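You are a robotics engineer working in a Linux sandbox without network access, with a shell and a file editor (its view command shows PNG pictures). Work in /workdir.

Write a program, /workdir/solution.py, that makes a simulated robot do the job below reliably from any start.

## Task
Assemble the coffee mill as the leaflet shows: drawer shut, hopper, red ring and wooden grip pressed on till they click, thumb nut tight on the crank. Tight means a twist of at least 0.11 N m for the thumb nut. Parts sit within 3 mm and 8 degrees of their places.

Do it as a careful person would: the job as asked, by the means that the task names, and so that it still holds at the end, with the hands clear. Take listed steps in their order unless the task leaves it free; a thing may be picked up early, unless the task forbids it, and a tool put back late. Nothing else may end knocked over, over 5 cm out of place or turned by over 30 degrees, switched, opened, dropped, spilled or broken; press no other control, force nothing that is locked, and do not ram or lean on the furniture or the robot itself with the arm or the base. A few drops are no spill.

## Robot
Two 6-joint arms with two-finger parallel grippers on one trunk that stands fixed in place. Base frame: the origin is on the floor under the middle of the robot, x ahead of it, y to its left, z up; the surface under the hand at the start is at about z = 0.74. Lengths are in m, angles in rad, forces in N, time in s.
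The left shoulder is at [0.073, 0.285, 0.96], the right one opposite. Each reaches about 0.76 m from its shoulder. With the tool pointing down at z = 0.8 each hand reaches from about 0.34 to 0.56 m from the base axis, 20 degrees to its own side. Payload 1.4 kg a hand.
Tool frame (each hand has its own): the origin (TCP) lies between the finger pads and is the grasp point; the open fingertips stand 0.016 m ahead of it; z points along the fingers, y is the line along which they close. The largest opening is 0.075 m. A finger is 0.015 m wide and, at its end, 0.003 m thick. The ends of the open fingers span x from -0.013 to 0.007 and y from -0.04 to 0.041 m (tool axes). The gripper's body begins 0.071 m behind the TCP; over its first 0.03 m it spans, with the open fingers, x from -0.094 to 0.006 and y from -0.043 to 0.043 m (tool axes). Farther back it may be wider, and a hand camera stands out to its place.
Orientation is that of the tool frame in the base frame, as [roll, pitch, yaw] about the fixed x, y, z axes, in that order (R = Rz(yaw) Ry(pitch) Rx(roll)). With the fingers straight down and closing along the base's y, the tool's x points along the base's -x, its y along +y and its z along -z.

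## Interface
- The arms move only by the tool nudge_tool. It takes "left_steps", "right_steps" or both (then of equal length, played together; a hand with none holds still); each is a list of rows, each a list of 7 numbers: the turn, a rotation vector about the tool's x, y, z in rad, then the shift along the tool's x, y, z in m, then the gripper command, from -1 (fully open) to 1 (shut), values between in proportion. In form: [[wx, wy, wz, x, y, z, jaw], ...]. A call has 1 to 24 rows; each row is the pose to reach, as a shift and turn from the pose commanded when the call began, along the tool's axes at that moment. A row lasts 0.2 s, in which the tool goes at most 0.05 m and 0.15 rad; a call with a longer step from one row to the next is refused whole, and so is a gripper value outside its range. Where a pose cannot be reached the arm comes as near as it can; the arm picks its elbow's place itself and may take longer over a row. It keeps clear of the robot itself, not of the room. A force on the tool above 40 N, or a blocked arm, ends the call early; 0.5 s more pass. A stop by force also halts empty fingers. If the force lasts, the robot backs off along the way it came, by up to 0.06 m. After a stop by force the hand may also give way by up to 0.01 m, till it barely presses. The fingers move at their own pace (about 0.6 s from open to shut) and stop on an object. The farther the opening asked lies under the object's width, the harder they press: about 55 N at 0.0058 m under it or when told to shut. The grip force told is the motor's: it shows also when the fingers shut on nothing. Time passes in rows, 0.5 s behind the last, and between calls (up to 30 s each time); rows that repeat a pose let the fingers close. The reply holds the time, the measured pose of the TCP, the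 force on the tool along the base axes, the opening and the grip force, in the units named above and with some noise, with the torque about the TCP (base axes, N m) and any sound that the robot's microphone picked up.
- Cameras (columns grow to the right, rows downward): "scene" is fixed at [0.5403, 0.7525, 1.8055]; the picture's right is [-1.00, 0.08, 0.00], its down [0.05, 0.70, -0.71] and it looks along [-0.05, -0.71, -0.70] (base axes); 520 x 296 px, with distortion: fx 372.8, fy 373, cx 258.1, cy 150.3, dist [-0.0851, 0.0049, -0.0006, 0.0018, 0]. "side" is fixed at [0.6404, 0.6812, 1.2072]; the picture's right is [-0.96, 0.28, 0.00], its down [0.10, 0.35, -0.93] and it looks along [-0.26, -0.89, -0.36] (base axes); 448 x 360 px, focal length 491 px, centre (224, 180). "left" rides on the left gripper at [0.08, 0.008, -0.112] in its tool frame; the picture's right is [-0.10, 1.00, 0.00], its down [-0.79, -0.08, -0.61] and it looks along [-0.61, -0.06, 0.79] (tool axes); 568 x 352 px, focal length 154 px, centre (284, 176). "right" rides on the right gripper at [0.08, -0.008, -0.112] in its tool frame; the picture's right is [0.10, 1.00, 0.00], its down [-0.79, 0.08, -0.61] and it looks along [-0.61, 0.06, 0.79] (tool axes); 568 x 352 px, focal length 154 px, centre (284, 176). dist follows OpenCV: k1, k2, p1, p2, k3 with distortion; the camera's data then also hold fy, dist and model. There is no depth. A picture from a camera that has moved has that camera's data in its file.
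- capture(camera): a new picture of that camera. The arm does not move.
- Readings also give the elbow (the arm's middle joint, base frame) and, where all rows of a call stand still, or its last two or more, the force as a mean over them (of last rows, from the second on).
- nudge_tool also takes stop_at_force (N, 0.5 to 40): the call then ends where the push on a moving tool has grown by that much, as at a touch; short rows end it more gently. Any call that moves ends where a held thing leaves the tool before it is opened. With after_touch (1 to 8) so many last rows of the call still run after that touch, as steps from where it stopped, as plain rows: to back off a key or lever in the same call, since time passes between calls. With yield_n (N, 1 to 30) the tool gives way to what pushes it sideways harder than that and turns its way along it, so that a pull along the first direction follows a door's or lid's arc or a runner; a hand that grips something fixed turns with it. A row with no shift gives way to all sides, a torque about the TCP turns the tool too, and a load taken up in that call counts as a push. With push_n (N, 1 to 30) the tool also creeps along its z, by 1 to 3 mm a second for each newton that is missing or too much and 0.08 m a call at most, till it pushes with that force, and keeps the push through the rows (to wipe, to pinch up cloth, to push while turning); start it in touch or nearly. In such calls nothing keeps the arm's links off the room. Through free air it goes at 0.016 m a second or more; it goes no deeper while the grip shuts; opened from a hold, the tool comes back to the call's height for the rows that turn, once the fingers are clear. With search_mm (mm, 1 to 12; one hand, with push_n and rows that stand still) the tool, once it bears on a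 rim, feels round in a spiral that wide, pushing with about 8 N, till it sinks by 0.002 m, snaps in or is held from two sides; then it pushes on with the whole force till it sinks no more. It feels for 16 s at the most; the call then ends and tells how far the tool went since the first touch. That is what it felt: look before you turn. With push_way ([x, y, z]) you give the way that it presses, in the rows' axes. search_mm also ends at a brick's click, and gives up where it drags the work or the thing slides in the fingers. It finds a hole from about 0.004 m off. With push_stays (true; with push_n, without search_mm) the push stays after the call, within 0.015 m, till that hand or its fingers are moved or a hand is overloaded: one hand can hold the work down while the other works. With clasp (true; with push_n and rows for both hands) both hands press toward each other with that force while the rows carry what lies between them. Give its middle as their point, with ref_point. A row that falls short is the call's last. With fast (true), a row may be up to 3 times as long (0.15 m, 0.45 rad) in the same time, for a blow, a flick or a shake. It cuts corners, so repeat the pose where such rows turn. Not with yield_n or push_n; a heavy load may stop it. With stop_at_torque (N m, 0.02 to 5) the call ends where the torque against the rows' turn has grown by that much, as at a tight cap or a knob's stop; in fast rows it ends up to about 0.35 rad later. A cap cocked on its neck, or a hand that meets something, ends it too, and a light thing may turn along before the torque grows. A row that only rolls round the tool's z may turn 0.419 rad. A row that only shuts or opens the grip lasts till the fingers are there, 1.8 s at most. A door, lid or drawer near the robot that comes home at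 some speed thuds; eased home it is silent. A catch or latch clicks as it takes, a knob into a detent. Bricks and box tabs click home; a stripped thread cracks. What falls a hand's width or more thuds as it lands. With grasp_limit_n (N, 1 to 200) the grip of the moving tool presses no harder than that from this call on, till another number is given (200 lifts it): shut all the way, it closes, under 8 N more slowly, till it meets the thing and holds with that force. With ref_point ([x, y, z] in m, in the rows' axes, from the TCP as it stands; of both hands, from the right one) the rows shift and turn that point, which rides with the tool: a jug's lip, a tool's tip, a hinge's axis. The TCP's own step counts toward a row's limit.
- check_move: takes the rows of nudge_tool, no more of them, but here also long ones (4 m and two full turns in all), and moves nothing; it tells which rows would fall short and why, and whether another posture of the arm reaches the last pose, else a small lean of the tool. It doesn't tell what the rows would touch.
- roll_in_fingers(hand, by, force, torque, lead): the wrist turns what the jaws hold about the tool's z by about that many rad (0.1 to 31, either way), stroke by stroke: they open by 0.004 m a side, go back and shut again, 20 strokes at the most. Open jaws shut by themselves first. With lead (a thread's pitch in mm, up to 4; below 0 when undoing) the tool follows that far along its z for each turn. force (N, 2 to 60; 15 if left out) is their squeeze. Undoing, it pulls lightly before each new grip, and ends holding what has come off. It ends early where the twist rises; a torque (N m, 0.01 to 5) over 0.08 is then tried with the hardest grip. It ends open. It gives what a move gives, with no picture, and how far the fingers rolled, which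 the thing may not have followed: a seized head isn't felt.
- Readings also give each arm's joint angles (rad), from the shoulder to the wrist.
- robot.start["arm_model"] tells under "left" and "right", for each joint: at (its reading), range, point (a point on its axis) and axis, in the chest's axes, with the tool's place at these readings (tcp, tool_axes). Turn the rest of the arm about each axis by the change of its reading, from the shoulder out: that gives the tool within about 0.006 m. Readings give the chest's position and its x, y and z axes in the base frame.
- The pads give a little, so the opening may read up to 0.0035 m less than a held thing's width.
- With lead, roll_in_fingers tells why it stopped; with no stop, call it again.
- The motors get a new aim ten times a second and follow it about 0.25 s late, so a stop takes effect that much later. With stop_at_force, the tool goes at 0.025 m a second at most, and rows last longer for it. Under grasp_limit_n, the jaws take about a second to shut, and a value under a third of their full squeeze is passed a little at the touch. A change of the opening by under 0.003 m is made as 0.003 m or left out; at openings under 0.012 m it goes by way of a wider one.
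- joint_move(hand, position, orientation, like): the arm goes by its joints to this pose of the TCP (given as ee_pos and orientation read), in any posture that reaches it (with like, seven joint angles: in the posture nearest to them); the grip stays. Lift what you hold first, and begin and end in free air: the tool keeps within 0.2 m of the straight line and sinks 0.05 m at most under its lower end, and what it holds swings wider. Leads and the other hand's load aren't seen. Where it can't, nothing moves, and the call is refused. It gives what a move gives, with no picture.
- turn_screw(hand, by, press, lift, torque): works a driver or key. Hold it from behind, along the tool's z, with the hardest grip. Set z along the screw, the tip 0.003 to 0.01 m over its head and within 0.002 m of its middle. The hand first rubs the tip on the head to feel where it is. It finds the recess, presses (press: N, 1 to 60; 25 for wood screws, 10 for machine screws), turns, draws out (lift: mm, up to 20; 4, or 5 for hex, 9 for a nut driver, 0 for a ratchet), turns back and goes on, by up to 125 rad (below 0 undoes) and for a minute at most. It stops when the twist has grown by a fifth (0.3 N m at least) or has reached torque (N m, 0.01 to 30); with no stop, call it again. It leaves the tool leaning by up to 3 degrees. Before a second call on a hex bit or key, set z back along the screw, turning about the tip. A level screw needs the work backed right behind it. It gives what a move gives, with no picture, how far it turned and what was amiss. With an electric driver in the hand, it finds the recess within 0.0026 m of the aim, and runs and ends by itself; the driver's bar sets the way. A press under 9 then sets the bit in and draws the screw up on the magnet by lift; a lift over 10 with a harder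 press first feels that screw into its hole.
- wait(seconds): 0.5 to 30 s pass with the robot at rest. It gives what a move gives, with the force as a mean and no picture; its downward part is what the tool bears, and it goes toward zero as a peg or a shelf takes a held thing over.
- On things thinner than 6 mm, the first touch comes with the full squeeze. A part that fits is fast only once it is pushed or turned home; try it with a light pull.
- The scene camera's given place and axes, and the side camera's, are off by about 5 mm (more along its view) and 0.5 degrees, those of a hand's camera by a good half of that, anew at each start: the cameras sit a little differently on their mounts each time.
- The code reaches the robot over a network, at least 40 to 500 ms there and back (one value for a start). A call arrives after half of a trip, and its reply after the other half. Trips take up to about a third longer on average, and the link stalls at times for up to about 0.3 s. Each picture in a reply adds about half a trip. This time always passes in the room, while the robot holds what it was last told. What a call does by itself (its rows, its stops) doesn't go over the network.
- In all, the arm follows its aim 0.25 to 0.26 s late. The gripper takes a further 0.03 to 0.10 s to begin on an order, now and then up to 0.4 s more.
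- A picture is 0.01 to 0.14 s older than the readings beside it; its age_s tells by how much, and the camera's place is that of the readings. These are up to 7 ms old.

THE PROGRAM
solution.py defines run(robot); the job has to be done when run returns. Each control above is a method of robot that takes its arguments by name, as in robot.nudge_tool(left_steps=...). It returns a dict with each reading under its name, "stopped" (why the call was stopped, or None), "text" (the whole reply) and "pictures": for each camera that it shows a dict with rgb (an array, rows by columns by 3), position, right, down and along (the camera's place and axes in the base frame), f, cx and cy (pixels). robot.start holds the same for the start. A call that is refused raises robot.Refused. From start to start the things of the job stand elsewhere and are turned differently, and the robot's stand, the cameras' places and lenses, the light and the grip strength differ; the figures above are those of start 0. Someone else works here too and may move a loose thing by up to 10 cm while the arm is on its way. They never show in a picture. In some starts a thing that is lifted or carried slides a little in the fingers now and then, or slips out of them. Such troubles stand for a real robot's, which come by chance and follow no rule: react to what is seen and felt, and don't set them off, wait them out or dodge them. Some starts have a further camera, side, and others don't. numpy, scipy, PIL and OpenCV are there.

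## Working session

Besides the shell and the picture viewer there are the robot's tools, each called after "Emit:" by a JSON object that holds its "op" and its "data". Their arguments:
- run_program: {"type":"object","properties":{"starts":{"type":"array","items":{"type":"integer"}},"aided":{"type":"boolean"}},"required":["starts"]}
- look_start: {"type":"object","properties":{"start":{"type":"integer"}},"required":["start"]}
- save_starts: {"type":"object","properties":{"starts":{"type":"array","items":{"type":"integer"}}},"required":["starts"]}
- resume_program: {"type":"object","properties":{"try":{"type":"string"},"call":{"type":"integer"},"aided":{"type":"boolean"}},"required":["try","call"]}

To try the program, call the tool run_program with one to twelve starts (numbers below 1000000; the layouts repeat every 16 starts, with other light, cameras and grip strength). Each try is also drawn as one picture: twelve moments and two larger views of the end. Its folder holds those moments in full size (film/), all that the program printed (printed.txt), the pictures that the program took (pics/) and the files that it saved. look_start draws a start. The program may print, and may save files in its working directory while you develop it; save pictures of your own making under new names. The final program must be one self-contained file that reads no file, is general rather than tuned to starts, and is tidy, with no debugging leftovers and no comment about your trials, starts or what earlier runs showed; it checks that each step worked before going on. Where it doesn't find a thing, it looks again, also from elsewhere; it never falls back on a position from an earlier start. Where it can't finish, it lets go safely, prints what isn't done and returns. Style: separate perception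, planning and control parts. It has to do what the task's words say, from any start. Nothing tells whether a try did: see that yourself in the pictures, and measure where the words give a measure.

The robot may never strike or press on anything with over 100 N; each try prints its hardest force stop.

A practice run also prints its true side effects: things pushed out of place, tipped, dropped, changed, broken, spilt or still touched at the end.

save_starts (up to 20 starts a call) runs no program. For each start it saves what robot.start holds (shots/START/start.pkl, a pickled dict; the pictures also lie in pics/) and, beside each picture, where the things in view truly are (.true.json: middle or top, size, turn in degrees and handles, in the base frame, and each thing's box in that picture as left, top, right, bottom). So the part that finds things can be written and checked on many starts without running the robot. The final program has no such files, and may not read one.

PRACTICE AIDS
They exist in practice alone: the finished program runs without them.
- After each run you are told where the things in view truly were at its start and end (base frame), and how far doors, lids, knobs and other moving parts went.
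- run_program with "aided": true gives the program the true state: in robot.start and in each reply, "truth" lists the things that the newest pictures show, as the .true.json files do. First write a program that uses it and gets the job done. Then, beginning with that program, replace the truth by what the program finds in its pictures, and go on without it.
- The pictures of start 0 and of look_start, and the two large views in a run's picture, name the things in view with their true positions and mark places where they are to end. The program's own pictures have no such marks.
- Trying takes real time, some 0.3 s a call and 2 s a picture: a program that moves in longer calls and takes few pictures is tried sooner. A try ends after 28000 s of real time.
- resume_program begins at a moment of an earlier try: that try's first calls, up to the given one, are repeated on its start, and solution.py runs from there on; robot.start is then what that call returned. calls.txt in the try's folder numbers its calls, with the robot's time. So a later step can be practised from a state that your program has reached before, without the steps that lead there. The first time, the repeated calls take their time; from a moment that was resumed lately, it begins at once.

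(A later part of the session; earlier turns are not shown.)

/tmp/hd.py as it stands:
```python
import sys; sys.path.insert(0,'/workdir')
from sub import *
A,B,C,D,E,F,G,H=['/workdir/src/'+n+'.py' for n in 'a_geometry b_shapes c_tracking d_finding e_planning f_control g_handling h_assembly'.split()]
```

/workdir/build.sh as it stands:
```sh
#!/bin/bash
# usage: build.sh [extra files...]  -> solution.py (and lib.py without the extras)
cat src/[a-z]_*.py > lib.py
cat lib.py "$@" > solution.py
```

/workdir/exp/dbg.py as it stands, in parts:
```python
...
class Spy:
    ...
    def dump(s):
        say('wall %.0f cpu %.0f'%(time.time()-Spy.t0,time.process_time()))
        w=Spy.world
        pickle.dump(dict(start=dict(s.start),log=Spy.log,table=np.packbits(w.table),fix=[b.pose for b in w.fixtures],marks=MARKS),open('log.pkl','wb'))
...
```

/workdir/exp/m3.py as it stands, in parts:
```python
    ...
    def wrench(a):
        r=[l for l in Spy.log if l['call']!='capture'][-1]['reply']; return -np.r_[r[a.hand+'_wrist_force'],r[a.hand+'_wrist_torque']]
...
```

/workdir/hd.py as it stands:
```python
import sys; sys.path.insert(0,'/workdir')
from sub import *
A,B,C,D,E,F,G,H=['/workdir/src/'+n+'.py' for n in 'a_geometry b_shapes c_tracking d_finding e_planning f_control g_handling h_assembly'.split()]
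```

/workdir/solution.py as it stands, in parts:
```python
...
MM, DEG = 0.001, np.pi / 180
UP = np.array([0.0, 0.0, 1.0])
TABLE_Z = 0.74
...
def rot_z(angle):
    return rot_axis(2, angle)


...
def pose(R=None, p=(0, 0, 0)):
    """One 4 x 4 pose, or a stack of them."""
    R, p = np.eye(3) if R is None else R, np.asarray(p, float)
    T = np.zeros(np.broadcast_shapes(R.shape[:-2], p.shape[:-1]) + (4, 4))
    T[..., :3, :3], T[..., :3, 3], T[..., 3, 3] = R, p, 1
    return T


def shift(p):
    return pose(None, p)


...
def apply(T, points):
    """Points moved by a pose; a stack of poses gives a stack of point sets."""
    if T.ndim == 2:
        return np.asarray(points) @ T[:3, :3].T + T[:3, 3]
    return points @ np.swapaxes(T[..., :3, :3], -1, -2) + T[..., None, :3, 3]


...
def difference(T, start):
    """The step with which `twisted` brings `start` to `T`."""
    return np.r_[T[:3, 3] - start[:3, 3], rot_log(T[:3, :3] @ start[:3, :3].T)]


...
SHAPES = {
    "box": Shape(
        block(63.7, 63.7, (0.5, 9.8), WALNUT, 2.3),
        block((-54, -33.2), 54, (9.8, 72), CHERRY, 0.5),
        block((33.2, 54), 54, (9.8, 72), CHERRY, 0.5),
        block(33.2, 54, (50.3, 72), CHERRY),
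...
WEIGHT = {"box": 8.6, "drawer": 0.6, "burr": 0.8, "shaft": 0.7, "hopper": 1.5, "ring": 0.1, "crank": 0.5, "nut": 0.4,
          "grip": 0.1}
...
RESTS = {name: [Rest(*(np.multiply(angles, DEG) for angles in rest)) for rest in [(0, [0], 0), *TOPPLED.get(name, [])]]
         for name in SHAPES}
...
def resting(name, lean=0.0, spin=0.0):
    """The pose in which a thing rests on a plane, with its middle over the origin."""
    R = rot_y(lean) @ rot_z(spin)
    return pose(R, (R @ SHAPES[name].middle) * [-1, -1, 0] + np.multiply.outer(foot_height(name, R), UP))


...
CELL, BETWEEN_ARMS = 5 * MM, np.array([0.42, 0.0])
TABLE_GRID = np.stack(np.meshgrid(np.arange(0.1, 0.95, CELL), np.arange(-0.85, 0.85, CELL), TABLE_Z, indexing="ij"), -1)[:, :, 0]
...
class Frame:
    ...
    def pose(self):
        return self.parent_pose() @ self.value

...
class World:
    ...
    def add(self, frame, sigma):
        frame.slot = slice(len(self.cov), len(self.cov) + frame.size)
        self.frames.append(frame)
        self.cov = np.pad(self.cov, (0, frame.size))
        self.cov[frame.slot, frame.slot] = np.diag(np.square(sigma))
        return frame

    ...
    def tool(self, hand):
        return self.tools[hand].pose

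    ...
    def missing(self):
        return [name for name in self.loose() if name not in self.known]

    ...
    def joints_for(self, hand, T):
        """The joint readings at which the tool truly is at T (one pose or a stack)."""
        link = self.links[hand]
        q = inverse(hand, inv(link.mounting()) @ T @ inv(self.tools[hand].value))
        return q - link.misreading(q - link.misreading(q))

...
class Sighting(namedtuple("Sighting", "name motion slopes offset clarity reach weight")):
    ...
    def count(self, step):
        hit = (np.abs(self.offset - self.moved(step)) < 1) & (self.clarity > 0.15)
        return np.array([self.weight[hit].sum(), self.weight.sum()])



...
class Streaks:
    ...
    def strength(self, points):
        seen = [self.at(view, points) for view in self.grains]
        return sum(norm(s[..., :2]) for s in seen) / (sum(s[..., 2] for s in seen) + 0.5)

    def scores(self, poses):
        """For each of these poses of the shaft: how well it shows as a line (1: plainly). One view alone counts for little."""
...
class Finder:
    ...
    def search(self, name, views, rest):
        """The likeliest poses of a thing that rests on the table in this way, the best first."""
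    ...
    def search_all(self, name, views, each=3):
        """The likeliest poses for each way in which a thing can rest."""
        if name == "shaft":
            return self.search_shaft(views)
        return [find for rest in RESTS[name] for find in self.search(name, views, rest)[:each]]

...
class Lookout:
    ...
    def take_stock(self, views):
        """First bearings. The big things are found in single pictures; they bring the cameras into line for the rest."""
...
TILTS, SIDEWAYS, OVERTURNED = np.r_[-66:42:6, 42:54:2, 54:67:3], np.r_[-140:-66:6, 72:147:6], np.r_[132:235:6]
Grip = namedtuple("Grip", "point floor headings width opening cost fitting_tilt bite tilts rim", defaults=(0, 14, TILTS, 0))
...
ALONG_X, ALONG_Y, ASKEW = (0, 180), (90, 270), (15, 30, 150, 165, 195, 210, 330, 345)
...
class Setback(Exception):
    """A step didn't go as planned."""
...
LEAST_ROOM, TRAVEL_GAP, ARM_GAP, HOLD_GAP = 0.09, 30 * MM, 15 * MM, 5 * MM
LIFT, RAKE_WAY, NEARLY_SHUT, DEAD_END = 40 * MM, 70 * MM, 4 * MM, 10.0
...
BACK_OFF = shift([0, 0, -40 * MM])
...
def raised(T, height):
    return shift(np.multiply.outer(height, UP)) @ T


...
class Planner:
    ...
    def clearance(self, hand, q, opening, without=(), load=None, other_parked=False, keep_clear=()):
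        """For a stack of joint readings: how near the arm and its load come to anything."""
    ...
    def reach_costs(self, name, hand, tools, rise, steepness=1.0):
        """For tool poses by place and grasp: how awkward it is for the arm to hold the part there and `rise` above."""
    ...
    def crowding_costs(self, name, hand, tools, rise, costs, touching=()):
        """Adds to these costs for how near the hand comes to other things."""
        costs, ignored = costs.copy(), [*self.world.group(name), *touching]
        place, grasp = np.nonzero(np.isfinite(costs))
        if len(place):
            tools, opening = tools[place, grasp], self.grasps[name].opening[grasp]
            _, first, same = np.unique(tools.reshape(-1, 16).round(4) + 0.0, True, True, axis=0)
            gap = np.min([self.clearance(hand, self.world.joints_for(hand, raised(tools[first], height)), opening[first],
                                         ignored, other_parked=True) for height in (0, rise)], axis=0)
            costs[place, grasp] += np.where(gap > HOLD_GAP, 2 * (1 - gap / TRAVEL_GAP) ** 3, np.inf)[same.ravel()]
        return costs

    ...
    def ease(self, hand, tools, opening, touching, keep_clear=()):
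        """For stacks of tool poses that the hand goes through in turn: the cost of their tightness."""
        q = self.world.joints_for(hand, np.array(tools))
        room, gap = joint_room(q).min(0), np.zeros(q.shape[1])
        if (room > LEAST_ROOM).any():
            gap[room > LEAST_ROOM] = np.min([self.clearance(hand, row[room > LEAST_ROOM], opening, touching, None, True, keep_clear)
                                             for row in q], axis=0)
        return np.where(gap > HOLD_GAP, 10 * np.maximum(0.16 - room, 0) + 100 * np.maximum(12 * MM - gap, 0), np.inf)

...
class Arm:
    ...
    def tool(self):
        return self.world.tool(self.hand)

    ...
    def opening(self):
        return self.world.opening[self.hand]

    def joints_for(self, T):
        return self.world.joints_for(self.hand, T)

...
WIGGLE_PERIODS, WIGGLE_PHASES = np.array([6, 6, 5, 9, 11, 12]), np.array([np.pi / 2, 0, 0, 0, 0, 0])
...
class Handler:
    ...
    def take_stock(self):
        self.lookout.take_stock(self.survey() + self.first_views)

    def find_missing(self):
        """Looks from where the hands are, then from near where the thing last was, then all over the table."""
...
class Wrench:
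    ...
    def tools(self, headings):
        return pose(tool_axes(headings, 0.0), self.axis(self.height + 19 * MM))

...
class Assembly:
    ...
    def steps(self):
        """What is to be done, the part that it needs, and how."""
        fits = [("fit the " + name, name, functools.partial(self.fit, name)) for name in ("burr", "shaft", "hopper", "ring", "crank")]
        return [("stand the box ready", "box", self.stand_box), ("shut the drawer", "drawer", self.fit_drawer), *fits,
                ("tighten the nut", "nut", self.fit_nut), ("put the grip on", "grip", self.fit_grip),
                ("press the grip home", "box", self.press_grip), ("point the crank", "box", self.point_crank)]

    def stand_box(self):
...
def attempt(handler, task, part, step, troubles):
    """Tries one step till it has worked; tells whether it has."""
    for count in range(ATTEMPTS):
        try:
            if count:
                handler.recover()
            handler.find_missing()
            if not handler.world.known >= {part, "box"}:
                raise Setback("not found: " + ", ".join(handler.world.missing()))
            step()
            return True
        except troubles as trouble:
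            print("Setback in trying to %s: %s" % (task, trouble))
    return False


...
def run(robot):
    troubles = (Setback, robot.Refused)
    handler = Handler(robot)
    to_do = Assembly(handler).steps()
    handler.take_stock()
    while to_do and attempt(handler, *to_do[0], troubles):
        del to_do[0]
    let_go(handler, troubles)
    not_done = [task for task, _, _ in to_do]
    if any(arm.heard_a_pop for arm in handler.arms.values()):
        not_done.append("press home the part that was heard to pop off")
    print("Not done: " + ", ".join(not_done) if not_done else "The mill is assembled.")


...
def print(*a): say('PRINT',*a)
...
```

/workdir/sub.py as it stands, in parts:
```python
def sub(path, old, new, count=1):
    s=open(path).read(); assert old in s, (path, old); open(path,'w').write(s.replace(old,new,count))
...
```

```bash
cd /workdir && python - <<'E'
from hd import *
sub(H,'''        return [("stand the box ready", "box", self.stand_box), ("shut the drawer", "drawer", self.fit_drawer), *fits,
                ("tighten the nut", "nut", self.fit_nut), ("put the grip on", "grip", self.fit_grip),
                ("press the grip home", "box", self.press_grip), ("point the crank", "box", self.point_crank)]
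''','''        return [("look over the table", None, self.handler.take_stock), ("stand the box ready", "box", self.stand_box),
                ("shut the drawer", "drawer", self.fit_drawer), *fits, ("tighten the nut", "nut", self.fit_nut),
                ("put the grip on", "grip", self.fit_grip), ("press the grip home", "box", self.press_grip),
                ("point the crank", "box", self.point_crank)]
''')
sub(H,'''            handler.find_missing()
            if not handler.world.known >= {part, "box"}:
                raise Setback("not found: " + ", ".join(handler.world.missing()))
            step()
''','''            if part:
                handler.find_missing()
                if not handler.world.known >= {part, "box"}:
                    raise Setback("not found: " + ", ".join(handler.world.missing()))
            step()
''')
sub(H,'''    handler.take_stock()
    while''','''    while''')
E
./build.sh; awk 'length>125{print FILENAME": "FNR": "length}' src/*.py | wc -l;  awk 'length>120' solution.py | wc -l; awk '{if(length>m)m=length}END{print m}' solution.py; cat dry.py | head -50; python - <<'E'
import ast,re,collections
s=open('/workdir/solution.py').read(); t=ast.parse(s)
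words=collections.Counter(re.findall(r'\w+',s))
names=set()
for n in ast.walk(t):
    if isinstance(n,(ast.FunctionDef,ast.ClassDef)): names.add(n.name)
    if isinstance(n,ast.Name) and isinstance(n.ctx,ast.Store): names.add(n.id)
    if isinstance(n,ast.Attribute) and isinstance(n.ctx,ast.Store): names.add(n.attr)
print([n for n in names if words[n]<2])
for f in ast.walk(t):
    if isinstance(f,ast.FunctionDef):
        st={n.id for n in ast.walk(f) if isinstance(n,ast.Name) and isinstance(n.ctx,ast.Store)}|{a.arg for a in f.args.args}
        ld={n.id for n in ast.walk(f) if isinstance(n,ast.Name) and isinstance(n.ctx,ast.Load)}
        if st-ld-{'_','self'}: print(f.name,st-ld-{'_','self'})
E
```

```text
11
46
134
import sys,pickle,numpy as np
import solution as S
from tp import start_poses
class Fake:
    Refused=RuntimeError
    def __init__(s,n):
        s.start=pickle.load(open(f'shots/{n%16}/start.pkl','rb')); s.state={k:v for k,v in s.start.items() if k!='pictures'}; s.state.update(text='',stopped=None)
        s.cmd={h:S.read_pose(s.start,h) for h in S.HANDS}; s.width=.02
    def nudge_tool(s,**k):
        for h in S.HANDS:
            if h+'_steps' in k:
                r=k[h+'_steps'][-1]; T=s.cmd[h]=s.cmd[h]@S.pose(S.rot_exp(r[:3]),r[3:6])
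                s.state.update({h+'_ee_pos':T[:3,3],h+'_orientation':S.Rotation.from_matrix(T[:3,:3]).as_euler('xyz'),h+'_grip_width':.0375*(1-r[6]) if r[6]<1 else s.width})
        return dict(s.state)
n=int(sys.argv[1]); fake=Fake(n)
def stock(s,*a):
    w=s.world
    for nm,T in start_poses(n%16).items():
        if nm in S.SHAPES: w.put(nm,T,S.spread(1,1,1,1))
    w.put('shaft',w.pose('shaft'),S.spread(1,1,1,1),w.things['stand'])
    import os
    f=f'v/world{n%16+16}.pkl'
    if os.path.exists(f):
        d=pickle.load(open(f,'rb')); w.table=d['table']; w.fixtures=[S.Body(S.LEAFLET,T,None) for T in d['fix']]
S.Lookout.take_stock=stock; S.Lookout.shoot=lambda *a:[]; S.Lookout.look=lambda *a:[]; S.STIFFNESS*=1e4; S.FRICTION_LAG*=1e-3
S.hook(S.Handler,'pick',before=lambda s,nm,p:setattr(fake,'width',p.grasp.width))
S.hook(S.Assembly,'shut_drawer',before=lambda s:setattr(fake,'width',0))
S.Wrench.twist=lambda s:1
def fc(s,dr=(0,)):
    T=s.world.pose('crank'); d=(s.backstop-T)[:2,3]; a=np.arctan2(d[1],d[0])+(.2 if s.other.hand=='left' else .37)
    if 'grip' in s.world.group('box'): a=S.yaw_of(s.world.pose('box'))
    s.world.put('crank',S.pose(S.rot_z(a)@S.rot_y(dr[-1]),T[:3,3]),np.ones(6),s.world.things['box']); s.handler.lookout.matches={'crank':1}; return a
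S.Arm.press_home=lambda s:True
def pb(s,t,*a): fake.width=t; s.other.heard='snap'
S.hook(S.Wrench,'pinch',before=pb)
S.Wrench.find_crank=fc
S._out.append(open(f'v/dry{n}.txt','w')); S.Spy.dump=lambda s:S.say('cpu',S.time.process_time())
S.run(fake)
[]
```

```bash
cd /workdir && awk 'length>120{print FILENAME":"FNR":"$0}' src/*.py | sed 's/src\///; s/_[a-z]*.py//'
```

```text
a:352:            near = np.flatnonzero((norm(middles[:, 0] - apply(T, b.middle)) < a.radius + b.radius + limit) & (least > 0))
b:60:           "ring": [(90, [0], 22)], "nut": [(90, [0], 22), (180, [0], 98)], "burr": [(90, [55, 90, 125], 22), (180, [0], 106)],
c:68:        return cv2.remap(self.tints, self.project(points).astype(np.float32), None, cv2.INTER_LINEAR, borderValue=(1, 1, 1))
c:182:TABLE_GRID = np.stack(np.meshgrid(np.arange(0.1, 0.95, CELL), np.arange(-0.85, 0.85, CELL), TABLE_Z, indexing="ij"), -1)[:, :, 0]
d:34:        """How much of the colours these bodies explain (1: all, 0: no more than the bare table), and after what shift."""
d:51:    ALONG, BESIDE, WEIGHT = np.transpose([*((z, 0, 1) for z in (4, 50, 64, 78, 92, 106, 119)), (-12, 0, -1), (134, 0, -1),
d:52:                                          *((z, y, weight) for z, weight in ((27, 0.7), (96, -0.7)) for y in (-10, 10))])
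d:72:        """For each of these poses of the shaft: how well it shows as a line (1: plainly). One view alone counts for little."""
d:106:        """A wall may have the table's colour: cuts the map along every long, straight edge that lies beyond all things."""
d:109:        strange = sum(norm(colour_code(view.tints_at(TABLE_GRID))).clip(0, 0.5) * part for view, part in zip(views, shown))
d:132:            places = pose(rot_z(direction)) @ pose(rot_z(turn - np.pi / 2), np.outer(distance, [1, 0, 0]) + TABLE_Z * UP)
d:188:        """The likeliest poses of the dropped shaft: back in its stand, lying, or leaning on something with either end."""
d:198:            strength = streaks.strength(TABLE_GRID + apply(resting("shaft", lean), 75 * MM * UP) * UP) * self.world.table
d:206:                guesses = np.repeat(guesses[scores.argsort()[-15:]], 40, axis=0) + scatter * random.normal(size=(600, 4))
d:229:        """Of these turns about the thing's axis: the pose in which its outline is best seen, by a margin over the first."""
d:269:        """Follows the known things in new pictures, also if they have slid a little, and forgets those that are gone."""
d:309:        """Only lugs, bridge and pin tell which way a part points: tries the other ways too. True if one of them is better."""
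d:338:        """First bearings. The big things are found in single pictures; they bring the cameras into line for the rest."""
d:368:                finds = self.finder.search(name, views, RESTS[name][0]) if upright else self.finder.search_all(name, views)
d:392:        """Tries the ways in which a part may lie, also end for end, and keeps that in which its outline is best seen."""
e:9:# Fingers that close ASKEW on flat sides turn the part into line with them. SIDEWAYS and OVERTURNED tilts are for toppled parts.
e:11:Grip = namedtuple("Grip", "point floor headings width opening cost fitting_tilt bite tilts rim", defaults=(0, 14, TILTS, 0))
e:14:ABOUT_X, NEAR_X, NEAR_Y = (ALL_ROUND[np.abs(wrap(ALL_ROUND - way, 180)) < span] for way, span in ((0, 20), (0, 65), (90, 65)))
e:22:             Grip((0, 0, 12), 0, NEAR_X, 37.6, 58, 2, 0, 4, SIDEWAYS), Grip((0, 0, 5), -99, ALONG_Y, 51.2, 66, 2, 0, 4, SIDEWAYS),
e:150:            gap = np.min([self.clearance(hand, self.world.joints_for(hand, raised(tools[first], height)), opening[first],
e:161:            reach = np.where(self.grasps[name].fits & (hand in hands), self.reach_costs(name, hand, tools, rise, 3), np.inf)
e:169:            miss = np.abs((world.pose(name) @ grasps.tool - world.tool(holder)) * [1, 1, 1, 50]).sum((1, 2)) + 0.3 * grasps.cost
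e:211:                costs[hand] = self.reach_costs(name, hand, tools, LIFT, 0.5) + (pick if costs is leave else onward)[hand]
e:279:        in_way = {name: gaps([(room, sites) for room in rooms_against(name)], [(SHAPES[name], world.pose(name))], MM) <= 0
e:286:        drawer = np.min(list(self.fitting_costs("drawer", sites[best] @ DRAWER_MOUTH, LIFT, GRIPS).values()), axis=(0, 2))
e:301:                      for up, back in ((.03, 0), (.06, 0), (.1, 0), (.15, 0), (.22, 0), (.03, .07), (.1, .1), (.22, .1))]
e:336:        azimuth, rise, distance, aside, tilt = grid(toward + np.arange(-80, 81, 20) * DEG, slope + np.arange(-1, 3) * 0.2,
e:363:            gap[room > LEAST_ROOM] = np.min([self.clearance(hand, row[room > LEAST_ROOM], opening, touching, None, True, keep_clear)
e:372:        cost = self.ease(hand, [tools, raised(tools, LIFT), tools @ BACK_OFF], NEARLY_SHUT, ["nut", "crank"]) - 0.5 * tilt
f:51:            reply = self.robot.nudge_tool(**{self.hand + "_steps": rows.tolist()}, fast=fast, grasp_limit_n=self.squeeze)
f:82:        self.play(self.aims_for(np.vstack([joint_line(self.hand, a, b, step) for a, b in zip(ends, ends[1:])] + ends[-1:])))
g:30:        """Follows the things. If one seems gone, looks again with all cameras, and goes on only if it is still there."""
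g:79:        for source, least in ((self.glance, PLAIN), (self.peer, LIKELY), (self.survey, LIKELY), *[(list, POSSIBLE)] * 3):
g:185:        world.put(name, world.pose(name) @ grasp.approach @ inv(grasp.tool), spread(1.3, 1, 1, 3), world.tools[arm.hand])
g:318:        wiggle = np.sin(2 * np.pi * rows / WIGGLE_PERIODS + WIGGLE_PHASES) * np.abs(np.sin(np.pi * rows / len(rows))) ** 0.5
h:127:        sweep = [piece for q in self.arm.joints_for(turning) for piece in self.world.arm_shapes(self.arm.hand, q, 36 * MM)]
h:155:        """Short turns with the full grip. The square has play in the crank; leaning binds it, so that it stays straight."""
h:237:        fits = [("fit the " + name, name, functools.partial(self.fit, name)) for name in ("burr", "shaft", "hopper", "ring", "crank")]
h:246:            if self.site is not None and norm(difference(self.world.pose("box"), self.site) * [1, 1, 1, 0, 0, 0.1]) < 0.025:
h:251:                self.handler.move(name, self.planner.stopover(name, None, [(room, plan.goal) for room in rooms_against(name)]))
h:404:        handler.fetch("nut", world.pose("shaft") @ self.seat_poses("nut"), 28 * MM, world.group("box"), [wrench.arm.hand])
```

```bash
cd /workdir && cp solution.py v/before_wrap.py && cat > wrap.py <<'E'
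from hd import *
def brk(path,line,at,indent):
    """break the given line before the text `at`"""
    L=open(path).read().split('\n'); l=L[line-1]; assert l.count(at)>=1,(path,line,l); k=l.rindex(at)
    L[line-1]=l[:k].rstrip()+'\x00'+' '*indent+l[k:]; open(path,'w').write('\n'.join(L))
def rep(path,line,new):
    L=open(path).read().split('\n'); L[line-1]=new.replace('\n','\x00'); open(path,'w').write('\n'.join(L))
def doc(path,line,text):
    l=open(path).read().split('\n')[line-1]; rep(path,line,l[:len(l)-len(l.lstrip())]+'"""'+text+'"""')
brk(A,352,'& (least > 0)',34)
brk(B,60,'"burr":',11)
brk(C,68,'borderValue',25)
brk(C,182,'-1)[:, :, 0]',22)
rep(C,182,'TABLE_GRID = np.stack(np.meshgrid(np.arange(0.1, 0.95, CELL), np.arange(-0.85, 0.85, CELL), TABLE_Z,\n                                  indexing="ij"), -1)[:, :, 0]')
doc(D,34,'How much of the colours these bodies explain (1: all, 0: as much as bare table), and after what shift.')
rep(D,51,'    ALONG, BESIDE, WEIGHT = np.transpose([\n        *((z, 0, 1) for z in (4, 50, 64, 78, 92, 106, 119)), (-12, 0, -1), (134, 0, -1),')
rep(D,52,'        *((z, y, weight) for z, weight in ((27, 0.7), (96, -0.7)) for y in (-10, 10))])')
doc(D,72,'How well the shaft shows as a line in each of these poses (1: plainly). One view counts for little.')
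doc(D,106,"A wall may have the table's colour: cuts the map along every long, straight edge beyond all things.")
brk(D,109,'for view, part',22)
rep(D,132,'            places = pose(rot_z(direction)) @ pose(rot_z(turn - np.pi / 2),\n                                                   np.outer(distance, [1, 0, 0]) + TABLE_Z * UP)')
doc(D,188,'The likeliest poses of the dropped shaft: back in its stand, lying, or leaning with either end.')
rep(D,198,'            strength = (streaks.strength(TABLE_GRID + apply(resting("shaft", lean), 75 * MM * UP) * UP)\n                        * self.world.table)')
rep(D,206,'                guesses = (np.repeat(guesses[scores.argsort()[-15:]], 40, axis=0)\n                           + scatter * random.normal(size=(600, 4)))')
doc(D,229,"The pose, of these turns about its axis, in which a thing's outline is best seen; `margin` favours the first.")
doc(D,229,"The turn about its axis in which a thing's outline is best seen. `margin` favours the first.")
doc(D,269,'Follows the known things in new pictures, also if they have slid a little; forgets those that are gone.')
doc(D,309,'Only lugs, bridge or pin tell which way a part points: tries the other ways. True if one is better.')
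doc(D,338,'First bearings. The big things are found in single pictures, and line the cameras up for the rest.')
rep(D,368,'                finds = (self.finder.search(name, views, RESTS[name][0]) if upright\n                         else self.finder.search_all(name, views))')
doc(D,392,'Tries the ways in which a part may lie, also end for end, and keeps that whose outline is best seen.')
rep(E,9,'# Fingers that close ASKEW on flat sides turn the part into line with them.\n# SIDEWAYS and OVERTURNED tilts are for toppled parts.')
brk(E,11,'defaults=',18)
brk(E,14,'for way, span',27)
brk(E,22,'Grip((0, 0, 5)',13)
rep(E,150,'            gap = np.min([self.clearance(hand, self.world.joints_for(hand, raised(tools[first], height)),\n                                         opening[first], ignored, other_parked=True)')
rep(E,151,'                          for height in (0, rise)], axis=0)')
brk(E,161,'self.reach_costs',29)
rep(E,169,'            miss = (np.abs((world.pose(name) @ grasps.tool - world.tool(holder)) * [1, 1, 1, 50]).sum((1, 2))\n                    + 0.3 * grasps.cost)')
rep(E,211,'                costs[hand] = (self.reach_costs(name, hand, tools, LIFT, 0.5)\n                               + (pick if costs is leave else onward)[hand])')
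brk(E,279,'[(SHAPES[name]',29)
brk(E,286,'axis=(0, 2)',24)
brk(E,301,'(.03, .07)',39)
brk(E,336,'slope + np',52)
rep(E,363,'            gap[room > LEAST_ROOM] = np.min([\n                self.clearance(hand, row[room > LEAST_ROOM], opening, touching, None, True, keep_clear)')
rep(E,364,'                for row in q], axis=0)')
rep(E,372,'        cost = (self.ease(hand, [tools, raised(tools, LIFT), tools @ BACK_OFF], NEARLY_SHUT, ["nut", "crank"])\n                - 0.5 * tilt)')
brk(F,51,'grasp_limit_n',42)
brk(F,82,'+ ends[-1:]',42)
doc(G,30,'Follows the things. If one seems gone, looks with all cameras, and goes on only if it is still there.')
brk(G,79,'*[(list',30)
brk(G,185,'world.tools',18)
rep(G,318,'        wiggle = (np.sin(2 * np.pi * rows / WIGGLE_PERIODS + WIGGLE_PHASES)\n                  * np.abs(np.sin(np.pi * rows / len(rows))) ** 0.5)')
brk(H,127,'for piece in',17)
doc(H,155,'Short turns with the full grip. The square has play in the crank; leaning binds it and keeps it straight.')
brk(H,237,'for name in',16)
rep(H,246,'            if (self.site is not None\n                    and norm(difference(self.world.pose("box"), self.site) * [1, 1, 1, 0, 0, 0.1]) < 0.025):')
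brk(H,251,'[(room, plan',62)
brk(H,404,'[wrench.arm.hand]',22)
for p in (A,B,C,D,E,F,G,H):
    s=open(p).read().replace('\x00','\n'); open(p,'w').write(s)
E
python wrap.py && ./build.sh && python - <<'E'
import ast
def norm(p):
    t=ast.parse(open(p).read())
    for n in ast.walk(t):
        if isinstance(n,(ast.FunctionDef,ast.ClassDef,ast.Module)) and ast.get_docstring(n): n.body=n.body[1:]
    return ast.dump(t)
print(norm('/workdir/solution.py')==norm('/workdir/v/before_wrap.py'))
E
awk 'length>120{print FILENAME":"FNR":"$0}' src/*.py; grep -n -i "run \|start [0-9]\|trial\|debug\|TODO\|print(" solution.py; ./build.sh exp/dbg.py; sed -i 's/S.Lookout.take_stock=stock/S.Lookout.mend_spin=lambda *a:False; S.Lookout.take_stock=stock/' dry.py; python dry.py 4; tail -4 v/dry4.txt | cut -c1-200; ./build.sh; wc -l solution.py; cp solution.py v/final_041.py
```

```text
True
563:        """How thin lines run at each pixel: cosine and sine of twice their angle, the smaller the fainter they are."""
2750:            print("Setback in trying to %s: %s" % (task, trouble))
2777:    print("Not done: " + ", ".join(not_done) if not_done else "The mill is assembled.")
257   turn_crank left w 72.5 
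258 PRINT The mill is assembled.
258 VERDICT 
258 cpu 38.416950464
2777 solution.py
```

```bash
cd /workdir; cp -r src src_041
```

```text
(no output)
```

Emit:
{"op": "run_program", "data": {"starts": [52,53,54,55,56,57,58,59,60,61,62,63]}}

```text
start 52: the program ran to its end; ended at 1430 s after 682 calls; force stops 0; side effects: none; picture: runs/041_start52/film.png
truly, at the start (base frame, m): mill box middle [0.53, -0.003, 0.788], turned -88.0 degrees; grounds drawer middle [0.447, 0.186, 0.762], turned 98.0 degrees; ring burr middle [0.46, 0.307, 0.75], turned -115.0 degrees; burr shaft middle [0.614, 0.134, 0.807], turned -106.0 degrees; crank middle [0.44, -0.232, 0.752], turned 106.0 degrees; bean hopper middle [0.577, -0.263, 0.77], turned 98.0 degrees; grind ring middle [0.354, -0.082, 0.747], turned 65.0 degrees; thumb nut middle [0.745, -0.33, 0.749], turned -114.0 degrees; wooden grip middle [0.417, 0.023, 0.758], turned 68.0 degrees; shaft block middle [0.614, 0.134, 0.751], turned -106.0 degrees
truly, at the end (base frame, m): mill box middle [0.312, 0.025, 0.788], turned 150.0 degrees; grounds drawer middle [0.322, 0.043, 0.772], turned 150.0 degrees; ring burr middle [0.313, 0.024, 0.834], turned 150.0 degrees; burr shaft middle [0.312, 0.025, 0.86], turned 150.0 degrees; crank middle [0.282, 0.041, 0.912], turned 151.0 degrees; bean hopper middle [0.312, 0.025, 0.855], turned 150.0 degrees; grind ring middle [0.311, 0.025, 0.893], turned -8.0 degrees; thumb nut middle [0.311, 0.025, 0.92], turned -47.0 degrees; wooden grip middle [0.25, 0.059, 0.927], turned -81.0 degrees; shaft block middle [0.608, 0.136, 0.751], turned -106.0 degrees
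The mill is assembled.

start 53: the program ran to its end; ended at 1363 s after 623 calls; force stops 0; side effects: none; picture: runs/041_start53/film.png
truly, at the start (base frame, m): mill box middle [0.532, 0.043, 0.788], turned -91.0 degrees; grounds drawer middle [0.517, 0.198, 0.762], turned -86.0 degrees; ring burr middle [0.33, -0.008, 0.75], turned 116.0 degrees; burr shaft middle [0.527, 0.306, 0.807], turned -102.0 degrees; crank middle [0.523, -0.221, 0.752], turned 78.0 degrees; bean hopper middle [0.628, -0.089, 0.77], turned 97.0 degrees; grind ring middle [0.642, 0.105, 0.747], turned 147.0 degrees; thumb nut middle [0.38, -0.208, 0.749], turned -2.0 degrees; wooden grip middle [0.415, -0.097, 0.758], turned 103.0 degrees; shaft block middle [0.527, 0.306, 0.751], turned -102.0 degrees
truly, at the end (base frame, m): mill box middle [0.297, -0.004, 0.788], turned 166.0 degrees; ring burr middle [0.297, -0.005, 0.834], turned 165.0 degrees; burr shaft middle [0.297, -0.005, 0.86], turned -15.0 degrees; crank middle [0.263, 0.003, 0.912], turned 166.0 degrees; bean hopper middle [0.297, -0.004, 0.855], turned 166.0 degrees; grind ring middle [0.296, -0.005, 0.893], turned -142.0 degrees; thumb nut middle [0.296, -0.004, 0.919], turned -72.0 degrees; wooden grip middle [0.228, 0.012, 0.928], turned -122.0 degrees; shaft block middle [0.524, 0.307, 0.751], turned -102.0 degrees
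Setback in trying to point the crank: the crank can't be made out
The mill is assembled.

start 54: the program ran to its end; ended at 1262 s after 626 calls; force stops 0; side effects: none; picture: runs/041_start54/film.png
truly, at the start (base frame, m): mill box middle [0.517, -0.078, 0.788], turned -88.0 degrees; grounds drawer middle [0.46, 0.073, 0.762], turned 75.0 degrees; ring burr middle [0.652, 0.258, 0.75], turned -145.0 degrees; burr shaft middle [0.657, 0.11, 0.807], turned -107.0 degrees; crank middle [0.361, -0.063, 0.752], turned -76.0 degrees; bean hopper middle [0.609, -0.22, 0.77], turned 109.0 degrees; grind ring middle [0.323, -0.196, 0.747], turned 166.0 degrees; thumb nut middle [0.483, -0.33, 0.749], turned -76.0 degrees; wooden grip middle [0.563, -0.362, 0.758], turned -155.0 degrees
truly, at the end (base frame, m): mill box middle [0.307, 0.08, 0.788], turned 164.0 degrees; grounds drawer middle [0.313, 0.1, 0.772], turned 164.0 degrees; ring burr middle [0.307, 0.079, 0.834], turned 163.0 degrees; burr shaft middle [0.307, 0.08, 0.86], turned 164.0 degrees; crank middle [0.274, 0.089, 0.912], turned 164.0 degrees; bean hopper middle [0.307, 0.08, 0.855], turned -16.0 degrees; grind ring middle [0.307, 0.08, 0.893], turned 121.0 degrees; thumb nut middle [0.306, 0.08, 0.92], turned -56.0 degrees; wooden grip middle [0.239, 0.099, 0.928], turned 143.0 degrees; shaft block middle [0.653, 0.111, 0.751], turned -107.0 degrees
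The mill is assembled.

start 55: the program ran to its end; ended at 149 s after 77 calls; force stops 0; side effects: none; picture: runs/041_start55/film.png
truly, at the start (base frame, m): mill box middle [0.494, -0.118, 0.788], turned 152.0 degrees; grounds drawer middle [0.769, -0.125, 0.762], turned -127.0 degrees; ring burr middle [0.665, -0.245, 0.75], turned 32.0 degrees; burr shaft middle [0.669, -0.043, 0.807], turned -124.0 degrees; crank middle [0.547, -0.311, 0.752], turned -71.0 degrees; bean hopper middle [0.338, -0.38, 0.77], turned 135.0 degrees; grind ring middle [0.45, -0.273, 0.747], turned 33.0 degrees; thumb nut middle [0.464, -0.548, 0.749], turned -58.0 degrees; wooden grip middle [0.56, -0.416, 0.758], turned -158.0 degrees
truly, at the end (base frame, m): mill box middle [0.308, -0.043, 0.788], turned 135.0 degrees; grounds drawer middle [0.818, -0.156, 0.762], turned 164.0 degrees; ring burr middle [0.665, -0.245, 0.75], turned 32.0 degrees; burr shaft middle [0.669, -0.043, 0.807], turned -124.0 degrees; crank middle [0.547, -0.311, 0.752], turned -71.0 degrees; bean hopper middle [0.338, -0.38, 0.77], turned 135.0 degrees; grind ring middle [0.45, -0.273, 0.747], turned 33.0 degrees; thumb nut middle [0.464, -0.548, 0.749], turned -58.0 degrees; wooden grip middle [0.56, -0.416, 0.758], turned -158.0 degrees
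Setback in trying to shut the drawer: the fingers didn't get the drawer
Setback in trying to shut the drawer: the drawer isn't where it was
Setback in trying to shut the drawer: the drawer is out of reach
Setback in trying to shut the drawer: the drawer is out of reach
Setback in trying to shut the drawer: the drawer is out of reach
Setback in trying to shut the drawer: the drawer is out of reach
Setback in trying to shut the drawer: the drawer is out of reach
Setback in trying to shut the drawer: the drawer is out of reach
Setback in trying to shut the drawer: the drawer is out of reach
Setback in trying to shut the drawer: the drawer is out of reach
Setback in trying to shut the drawer: the drawer is out of reach
Setback in trying to shut the drawer: the drawer is out of reach
Not done: shut the drawer, fit the burr, fit the shaft, fit the hopper, fit the ring, fit the crank, tighten the nut, put the grip on, press the grip home, point the crank

start 56: the program ran to its end; ended at 1364 s after 634 calls; force stops 0; side effects: none; picture: runs/041_start56/film.png
truly, at the start (base frame, m): mill box middle [0.637, 0.136, 0.788], turned 117.0 degrees; grounds drawer middle [0.378, 0.17, 0.762], turned -179.0 degrees; ring burr middle [0.417, 0.397, 0.75], turned -132.0 degrees; burr shaft middle [0.67, 0.292, 0.807], turned -82.0 degrees; crank middle [0.379, -0.004, 0.752], turned 103.0 degrees; bean hopper middle [0.515, -0.042, 0.77], turned -45.0 degrees; grind ring middle [0.509, 0.159, 0.747], turned 137.0 degrees; thumb nut middle [0.609, -0.173, 0.749], turned -37.0 degrees; wooden grip middle [0.391, -0.12, 0.758], turned 161.0 degrees; shaft block middle [0.67, 0.292, 0.751], turned -82.0 degrees
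truly, at the end (base frame, m): mill box middle [0.298, -0.049, 0.788], turned 16.0 degrees; grounds drawer middle [0.304, -0.068, 0.772], turned 16.0 degrees; ring burr middle [0.299, -0.049, 0.834], turned -164.0 degrees; burr shaft middle [0.298, -0.048, 0.86], turned 12.0 degrees; crank middle [0.331, -0.039, 0.912], turned 16.0 degrees; bean hopper middle [0.298, -0.049, 0.855], turned 15.0 degrees; grind ring middle [0.299, -0.048, 0.893], turned -124.0 degrees; thumb nut middle [0.299, -0.048, 0.919], turned -114.0 degrees; wooden grip middle [0.365, -0.029, 0.928], turned 41.0 degrees; shaft block middle [0.667, 0.292, 0.751], turned -82.0 degrees
Setback in trying to fit the crank: no grasp for the crank where it was
The mill is assembled.

start 57: the program ran to its end; ended at 1555 s after 713 calls; force stops 0; side effects: none; picture: runs/041_start57/film.png
truly, at the start (base frame, m): mill box middle [0.539, 0.009, 0.788], turned 121.0 degrees; grounds drawer middle [0.502, 0.298, 0.762], turned -49.0 degrees; ring burr middle [0.671, 0.034, 0.75], turned 177.0 degrees; burr shaft middle [0.522, 0.175, 0.807], turned -59.0 degrees; crank middle [0.585, -0.373, 0.752], turned -86.0 degrees; bean hopper middle [0.515, -0.228, 0.77], turned -59.0 degrees; grind ring middle [0.348, -0.022, 0.747], turned -157.0 degrees; thumb nut middle [0.537, -0.352, 0.749], turned 48.0 degrees; wooden grip middle [0.334, -0.178, 0.758], turned -51.0 degrees; shaft block middle [0.522, 0.175, 0.751], turned -59.0 degrees
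truly, at the end (base frame, m): mill box middle [0.301, 0.072, 0.788], turned 135.0 degrees; grounds drawer middle [0.315, 0.086, 0.772], turned 135.0 degrees; ring burr middle [0.301, 0.071, 0.834], turned 133.0 degrees; burr shaft middle [0.3, 0.072, 0.86], turned 43.0 degrees; crank middle [0.276, 0.096, 0.912], turned 134.0 degrees; bean hopper middle [0.301, 0.072, 0.855], turned -46.0 degrees; grind ring middle [0.3, 0.072, 0.893], turned -66.0 degrees; thumb nut middle [0.3, 0.072, 0.92], turned -117.0 degrees; wooden grip middle [0.251, 0.122, 0.928], turned -171.0 degrees; shaft block middle [0.521, 0.175, 0.751], turned -59.0 degrees
The mill is assembled.

start 58: the program ran to its end; ended at 1424 s after 637 calls; force stops 0; side effects: none; picture: runs/041_start58/film.png
truly, at the start (base frame, m): mill box middle [0.56, -0.125, 0.788], turned -154.0 degrees; grounds drawer middle [0.548, 0.047, 0.762], turned -102.0 degrees; ring burr middle [0.454, 0.274, 0.75], turned 26.0 degrees; burr shaft middle [0.571, 0.18, 0.807], turned -56.0 degrees; crank middle [0.321, -0.292, 0.752], turned -64.0 degrees; bean hopper middle [0.367, -0.149, 0.77], turned -149.0 degrees; grind ring middle [0.427, -0.292, 0.747], turned -83.0 degrees; thumb nut middle [0.493, -0.253, 0.749], turned 135.0 degrees; wooden grip middle [0.598, -0.326, 0.758], turned 41.0 degrees; shaft block middle [0.571, 0.18, 0.751], turned -56.0 degrees
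truly, at the end (base frame, m): mill box middle [0.304, -0.003, 0.788], turned 164.0 degrees; grounds drawer middle [0.31, 0.017, 0.772], turned 164.0 degrees; ring burr middle [0.305, -0.004, 0.834], turned -16.0 degrees; burr shaft middle [0.304, -0.003, 0.86], turned -17.0 degrees; crank middle [0.271, 0.005, 0.912], turned 164.0 degrees; bean hopper middle [0.304, -0.003, 0.855], turned 164.0 degrees; grind ring middle [0.304, -0.003, 0.893], turned 63.0 degrees; thumb nut middle [0.304, -0.003, 0.92], turned 6.0 degrees; wooden grip middle [0.236, 0.015, 0.928], turned -171.0 degrees; shaft block middle [0.57, 0.181, 0.751], turned -55.0 degrees
Setback in trying to fit the crank: stopped in row 5 (right hand): the held thing left the tool; the commanded pose is now the measured one
The mill is assembled.

start 59: the program ran to its end; ended at 1556 s after 707 calls; force stops 0; side effects: none; picture: runs/041_start59/film.png
truly, at the start (base frame, m): mill box middle [0.611, -0.013, 0.788], turned -170.0 degrees; grounds drawer middle [0.356, -0.156, 0.762], turned -95.0 degrees; ring burr middle [0.412, -0.005, 0.75], turned -34.0 degrees; burr shaft middle [0.508, 0.209, 0.807], turned -106.0 degrees; crank middle [0.477, -0.037, 0.752], turned 90.0 degrees; bean hopper middle [0.538, -0.374, 0.77], turned 108.0 degrees; grind ring middle [0.719, -0.283, 0.747], turned 69.0 degrees; thumb nut middle [0.386, -0.245, 0.749], turned 68.0 degrees; wooden grip middle [0.507, -0.215, 0.758], turned -133.0 degrees; shaft block middle [0.508, 0.209, 0.751], turned -106.0 degrees
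truly, at the end (base frame, m): mill box middle [0.302, 0.001, 0.788], turned 164.0 degrees; grounds drawer middle [0.308, 0.02, 0.772], turned 164.0 degrees; ring burr middle [0.303, 0.0, 0.834], turned -17.0 degrees; burr shaft middle [0.301, 0.0, 0.86], turned -17.0 degrees; crank middle [0.268, 0.009, 0.912], turned 164.0 degrees; bean hopper middle [0.302, 0.001, 0.855], turned 164.0 degrees; grind ring middle [0.301, 0.0, 0.893], turned -157.0 degrees; thumb nut middle [0.301, 0.0, 0.92], turned 14.0 degrees; wooden grip middle [0.234, 0.019, 0.928], turned 120.0 degrees; shaft block middle [0.506, 0.209, 0.751], turned -106.0 degrees
The mill is assembled.

start 60: the program ran to its end; ended at 1367 s after 679 calls; force stops 0; side effects: none; picture: runs/041_start60/film.png
truly, at the start (base frame, m): mill box middle [0.53, -0.34, 0.788], turned -60.0 degrees; grounds drawer middle [0.63, 0.026, 0.762], turned 85.0 degrees; ring burr middle [0.509, 0.126, 0.75], turned -28.0 degrees; burr shaft middle [0.621, 0.165, 0.807], turned -88.0 degrees; crank middle [0.325, -0.099, 0.752], turned 2.0 degrees; bean hopper middle [0.491, -0.039, 0.77], turned 78.0 degrees; grind ring middle [0.459, -0.16, 0.747], turned 145.0 degrees; thumb nut middle [0.616, -0.162, 0.749], turned 66.0 degrees; wooden grip middle [0.713, -0.134, 0.758], turned -159.0 degrees
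truly, at the end (base frame, m): mill box middle [0.301, 0.025, 0.788], turned 105.0 degrees; grounds drawer middle [0.321, 0.03, 0.772], turned 105.0 degrees; ring burr middle [0.302, 0.024, 0.834], turned -75.0 degrees; burr shaft middle [0.301, 0.025, 0.86], turned -75.0 degrees; crank middle [0.291, 0.058, 0.912], turned 105.0 degrees; bean hopper middle [0.301, 0.025, 0.855], turned 105.0 degrees; grind ring middle [0.301, 0.025, 0.893], turned -109.0 degrees; thumb nut middle [0.301, 0.025, 0.92], turned -25.0 degrees; wooden grip middle [0.282, 0.093, 0.927], turned 52.0 degrees; shaft block middle [0.621, 0.166, 0.751], turned -88.0 degrees
The mill is assembled.

start 61: the program ran to its end; ended at 1416 s after 675 calls; force stops 0; side effects: none; picture: runs/041_start61/film.png
truly, at the start (base frame, m): mill box middle [0.519, 0.11, 0.788], turned 169.0 degrees; grounds drawer middle [0.34, 0.264, 0.762], turned 46.0 degrees; ring burr middle [0.583, 0.235, 0.75], turned -73.0 degrees; burr shaft middle [0.637, 0.408, 0.807], turned -95.0 degrees; crank middle [0.377, 0.119, 0.752], turned -138.0 degrees; bean hopper middle [0.668, 0.123, 0.77], turned 104.0 degrees; grind ring middle [0.643, -0.056, 0.747], turned -44.0 degrees; thumb nut middle [0.507, -0.069, 0.749], turned -52.0 degrees; wooden grip middle [0.361, 0.035, 0.758], turned -39.0 degrees
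truly, at the end (base frame, m): mill box middle [0.306, -0.054, 0.788], turned 60.0 degrees; grounds drawer middle [0.323, -0.065, 0.772], turned 60.0 degrees; ring burr middle [0.305, -0.054, 0.834], turned -121.0 degrees; burr shaft middle [0.306, -0.054, 0.86], turned 149.0 degrees; crank middle [0.323, -0.024, 0.912], turned 60.0 degrees; bean hopper middle [0.306, -0.054, 0.855], turned -120.0 degrees; grind ring middle [0.306, -0.054, 0.893], turned -103.0 degrees; thumb nut middle [0.306, -0.054, 0.92], turned -80.0 degrees; wooden grip middle [0.341, 0.007, 0.928], turned -113.0 degrees; shaft block middle [0.632, 0.407, 0.751], turned -95.0 degrees
The mill is assembled.

start 62: the program ran to its end; ended at 1495 s after 683 calls; force stops 0; side effects: none; picture: runs/041_start62/film.png
truly, at the start (base frame, m): mill box middle [0.596, -0.013, 0.788], turned -180.0 degrees; grounds drawer middle [0.491, 0.134, 0.762], turned 5.0 degrees; ring burr middle [0.401, 0.303, 0.75], turned 146.0 degrees; burr shaft middle [0.62, 0.284, 0.807], turned -125.0 degrees; crank middle [0.475, -0.27, 0.752], turned -152.0 degrees; bean hopper middle [0.601, -0.246, 0.77], turned -24.0 degrees; grind ring middle [0.371, 0.029, 0.747], turned -140.0 degrees; thumb nut middle [0.362, -0.15, 0.749], turned 11.0 degrees; wooden grip middle [0.45, 0.035, 0.758], turned -107.0 degrees; shaft block middle [0.62, 0.284, 0.751], turned -125.0 degrees
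truly, at the end (base frame, m): mill box middle [0.303, 0.001, 0.788], turned 150.0 degrees; grounds drawer middle [0.314, 0.019, 0.772], turned 150.0 degrees; ring burr middle [0.304, 0.001, 0.834], turned 149.0 degrees; burr shaft middle [0.303, 0.001, 0.86], turned 149.0 degrees; crank middle [0.273, 0.018, 0.912], turned 149.0 degrees; bean hopper middle [0.303, 0.001, 0.855], turned 150.0 degrees; grind ring middle [0.303, 0.001, 0.893], turned 165.0 degrees; thumb nut middle [0.303, 0.002, 0.92], turned 39.0 degrees; wooden grip middle [0.242, 0.037, 0.928], turned 88.0 degrees; shaft block middle [0.62, 0.283, 0.751], turned -125.0 degrees
Setback in trying to tighten the nut: the crank has turned away
The mill is assembled.

start 63: the program ran to its end; ended at 1312 s after 617 calls; force stops 0; side effects: none; picture: runs/041_start63/film.png
truly, at the start (base frame, m): mill box middle [0.603, -0.235, 0.788], turned -147.0 degrees; grounds drawer middle [0.463, -0.074, 0.762], turned -53.0 degrees; ring burr middle [0.688, -0.012, 0.75], turned -86.0 degrees; burr shaft middle [0.745, -0.158, 0.807], turned -166.0 degrees; crank middle [0.447, -0.521, 0.752], turned 153.0 degrees; bean hopper middle [0.431, -0.291, 0.77], turned -158.0 degrees; grind ring middle [0.351, -0.154, 0.747], turned -19.0 degrees; thumb nut middle [0.388, -0.393, 0.749], turned -16.0 degrees; wooden grip middle [0.563, -0.357, 0.758], turned 13.0 degrees
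truly, at the end (base frame, m): mill box middle [0.298, -0.023, 0.788], turned 165.0 degrees; grounds drawer middle [0.303, -0.003, 0.772], turned 165.0 degrees; ring burr middle [0.298, -0.022, 0.834], turned -14.0 degrees; burr shaft middle [0.298, -0.023, 0.86], turned 165.0 degrees; crank middle [0.264, -0.015, 0.912], turned 165.0 degrees; bean hopper middle [0.298, -0.023, 0.855], turned 165.0 degrees; grind ring middle [0.297, -0.023, 0.893], turned -39.0 degrees; thumb nut middle [0.297, -0.023, 0.92], turned 63.0 degrees; wooden grip middle [0.23, -0.006, 0.928], turned -180.0 degrees
The mill is assembled.
```

```bash
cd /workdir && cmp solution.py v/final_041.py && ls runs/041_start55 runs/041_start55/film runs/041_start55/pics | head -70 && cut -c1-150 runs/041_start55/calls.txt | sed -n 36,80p
```

```text
runs/041_start55:
calls.txt
film
film.png
pics
printed.txt
solution.py

runs/041_start55/film:
00_0s.png
01_7s.png
02_20s.png
03_27s.png
04_56s.png
05_66s.png
06_84s.png
07_97s.png
08_110s.png
09_117s.png
10_139s.png
11_149s.png

runs/041_start55/pics:
000_left.json
000_left.png
000_right.json
000_right.png
000_scene.json
000_scene.png
000_side.json
000_side.png
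005_left.json
005_left.png
006_scene.json
006_scene.png
008_left.json
008_left.png
011_left.json
011_left.png
013_left.json
013_left.png
014_scene.json
014_scene.png
017_right.json
017_right.png
018_scene.json
018_scene.png
020_right.json
020_right.png
023_right.json
023_right.png
025_right.json
025_right.png
026_scene.json
026_scene.png
028_scene.json
028_scene.png
029_side.json
029_side.png
030_left.json
030_left.png
031_right.json
031_right.png
034_right.json
034_right.png
038_right.json
038_right.png
046_right.json
046_right.png
048_right.json
36 67.8 s nudge_tool
37 69.3 s nudge_tool
38 72.9 s nudge_tool
39 73.0 s capture
40 76.3 s nudge_tool
41 76.4 s capture
42 78.1 s nudge_tool
43 79.7 s nudge_tool
44 81.1 s nudge_tool
45 82.2 s nudge_tool
46 84.0 s nudge_tool
47 84.0 s capture
48 87.1 s nudge_tool
49 91.1 s nudge_tool
50 91.1 s capture
51 95.0 s nudge_tool
52 96.7 s nudge_tool
53 96.8 s capture
54 100.7 s nudge_tool
55 104.2 s nudge_tool
56 105.4 s nudge_tool
57 106.6 s nudge_tool
58 109.9 s nudge_tool
59 111.3 s nudge_tool
60 114.4 s nudge_tool
61 115.8 s nudge_tool
62 115.9 s capture
63 116.5 s capture
64 116.5 s capture
65 116.6 s capture
66 119.5 s nudge_tool
67 120.7 s nudge_tool
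68 123.2 s nudge_tool
69 125.6 s nudge_tool
70 128.3 s nudge_tool
71 130.9 s nudge_tool
72 133.6 s nudge_tool
73 136.3 s nudge_tool
74 138.9 s nudge_tool
75 141.7 s nudge_tool
76 144.0 s nudge_tool
77 149.3 s nudge_tool
```

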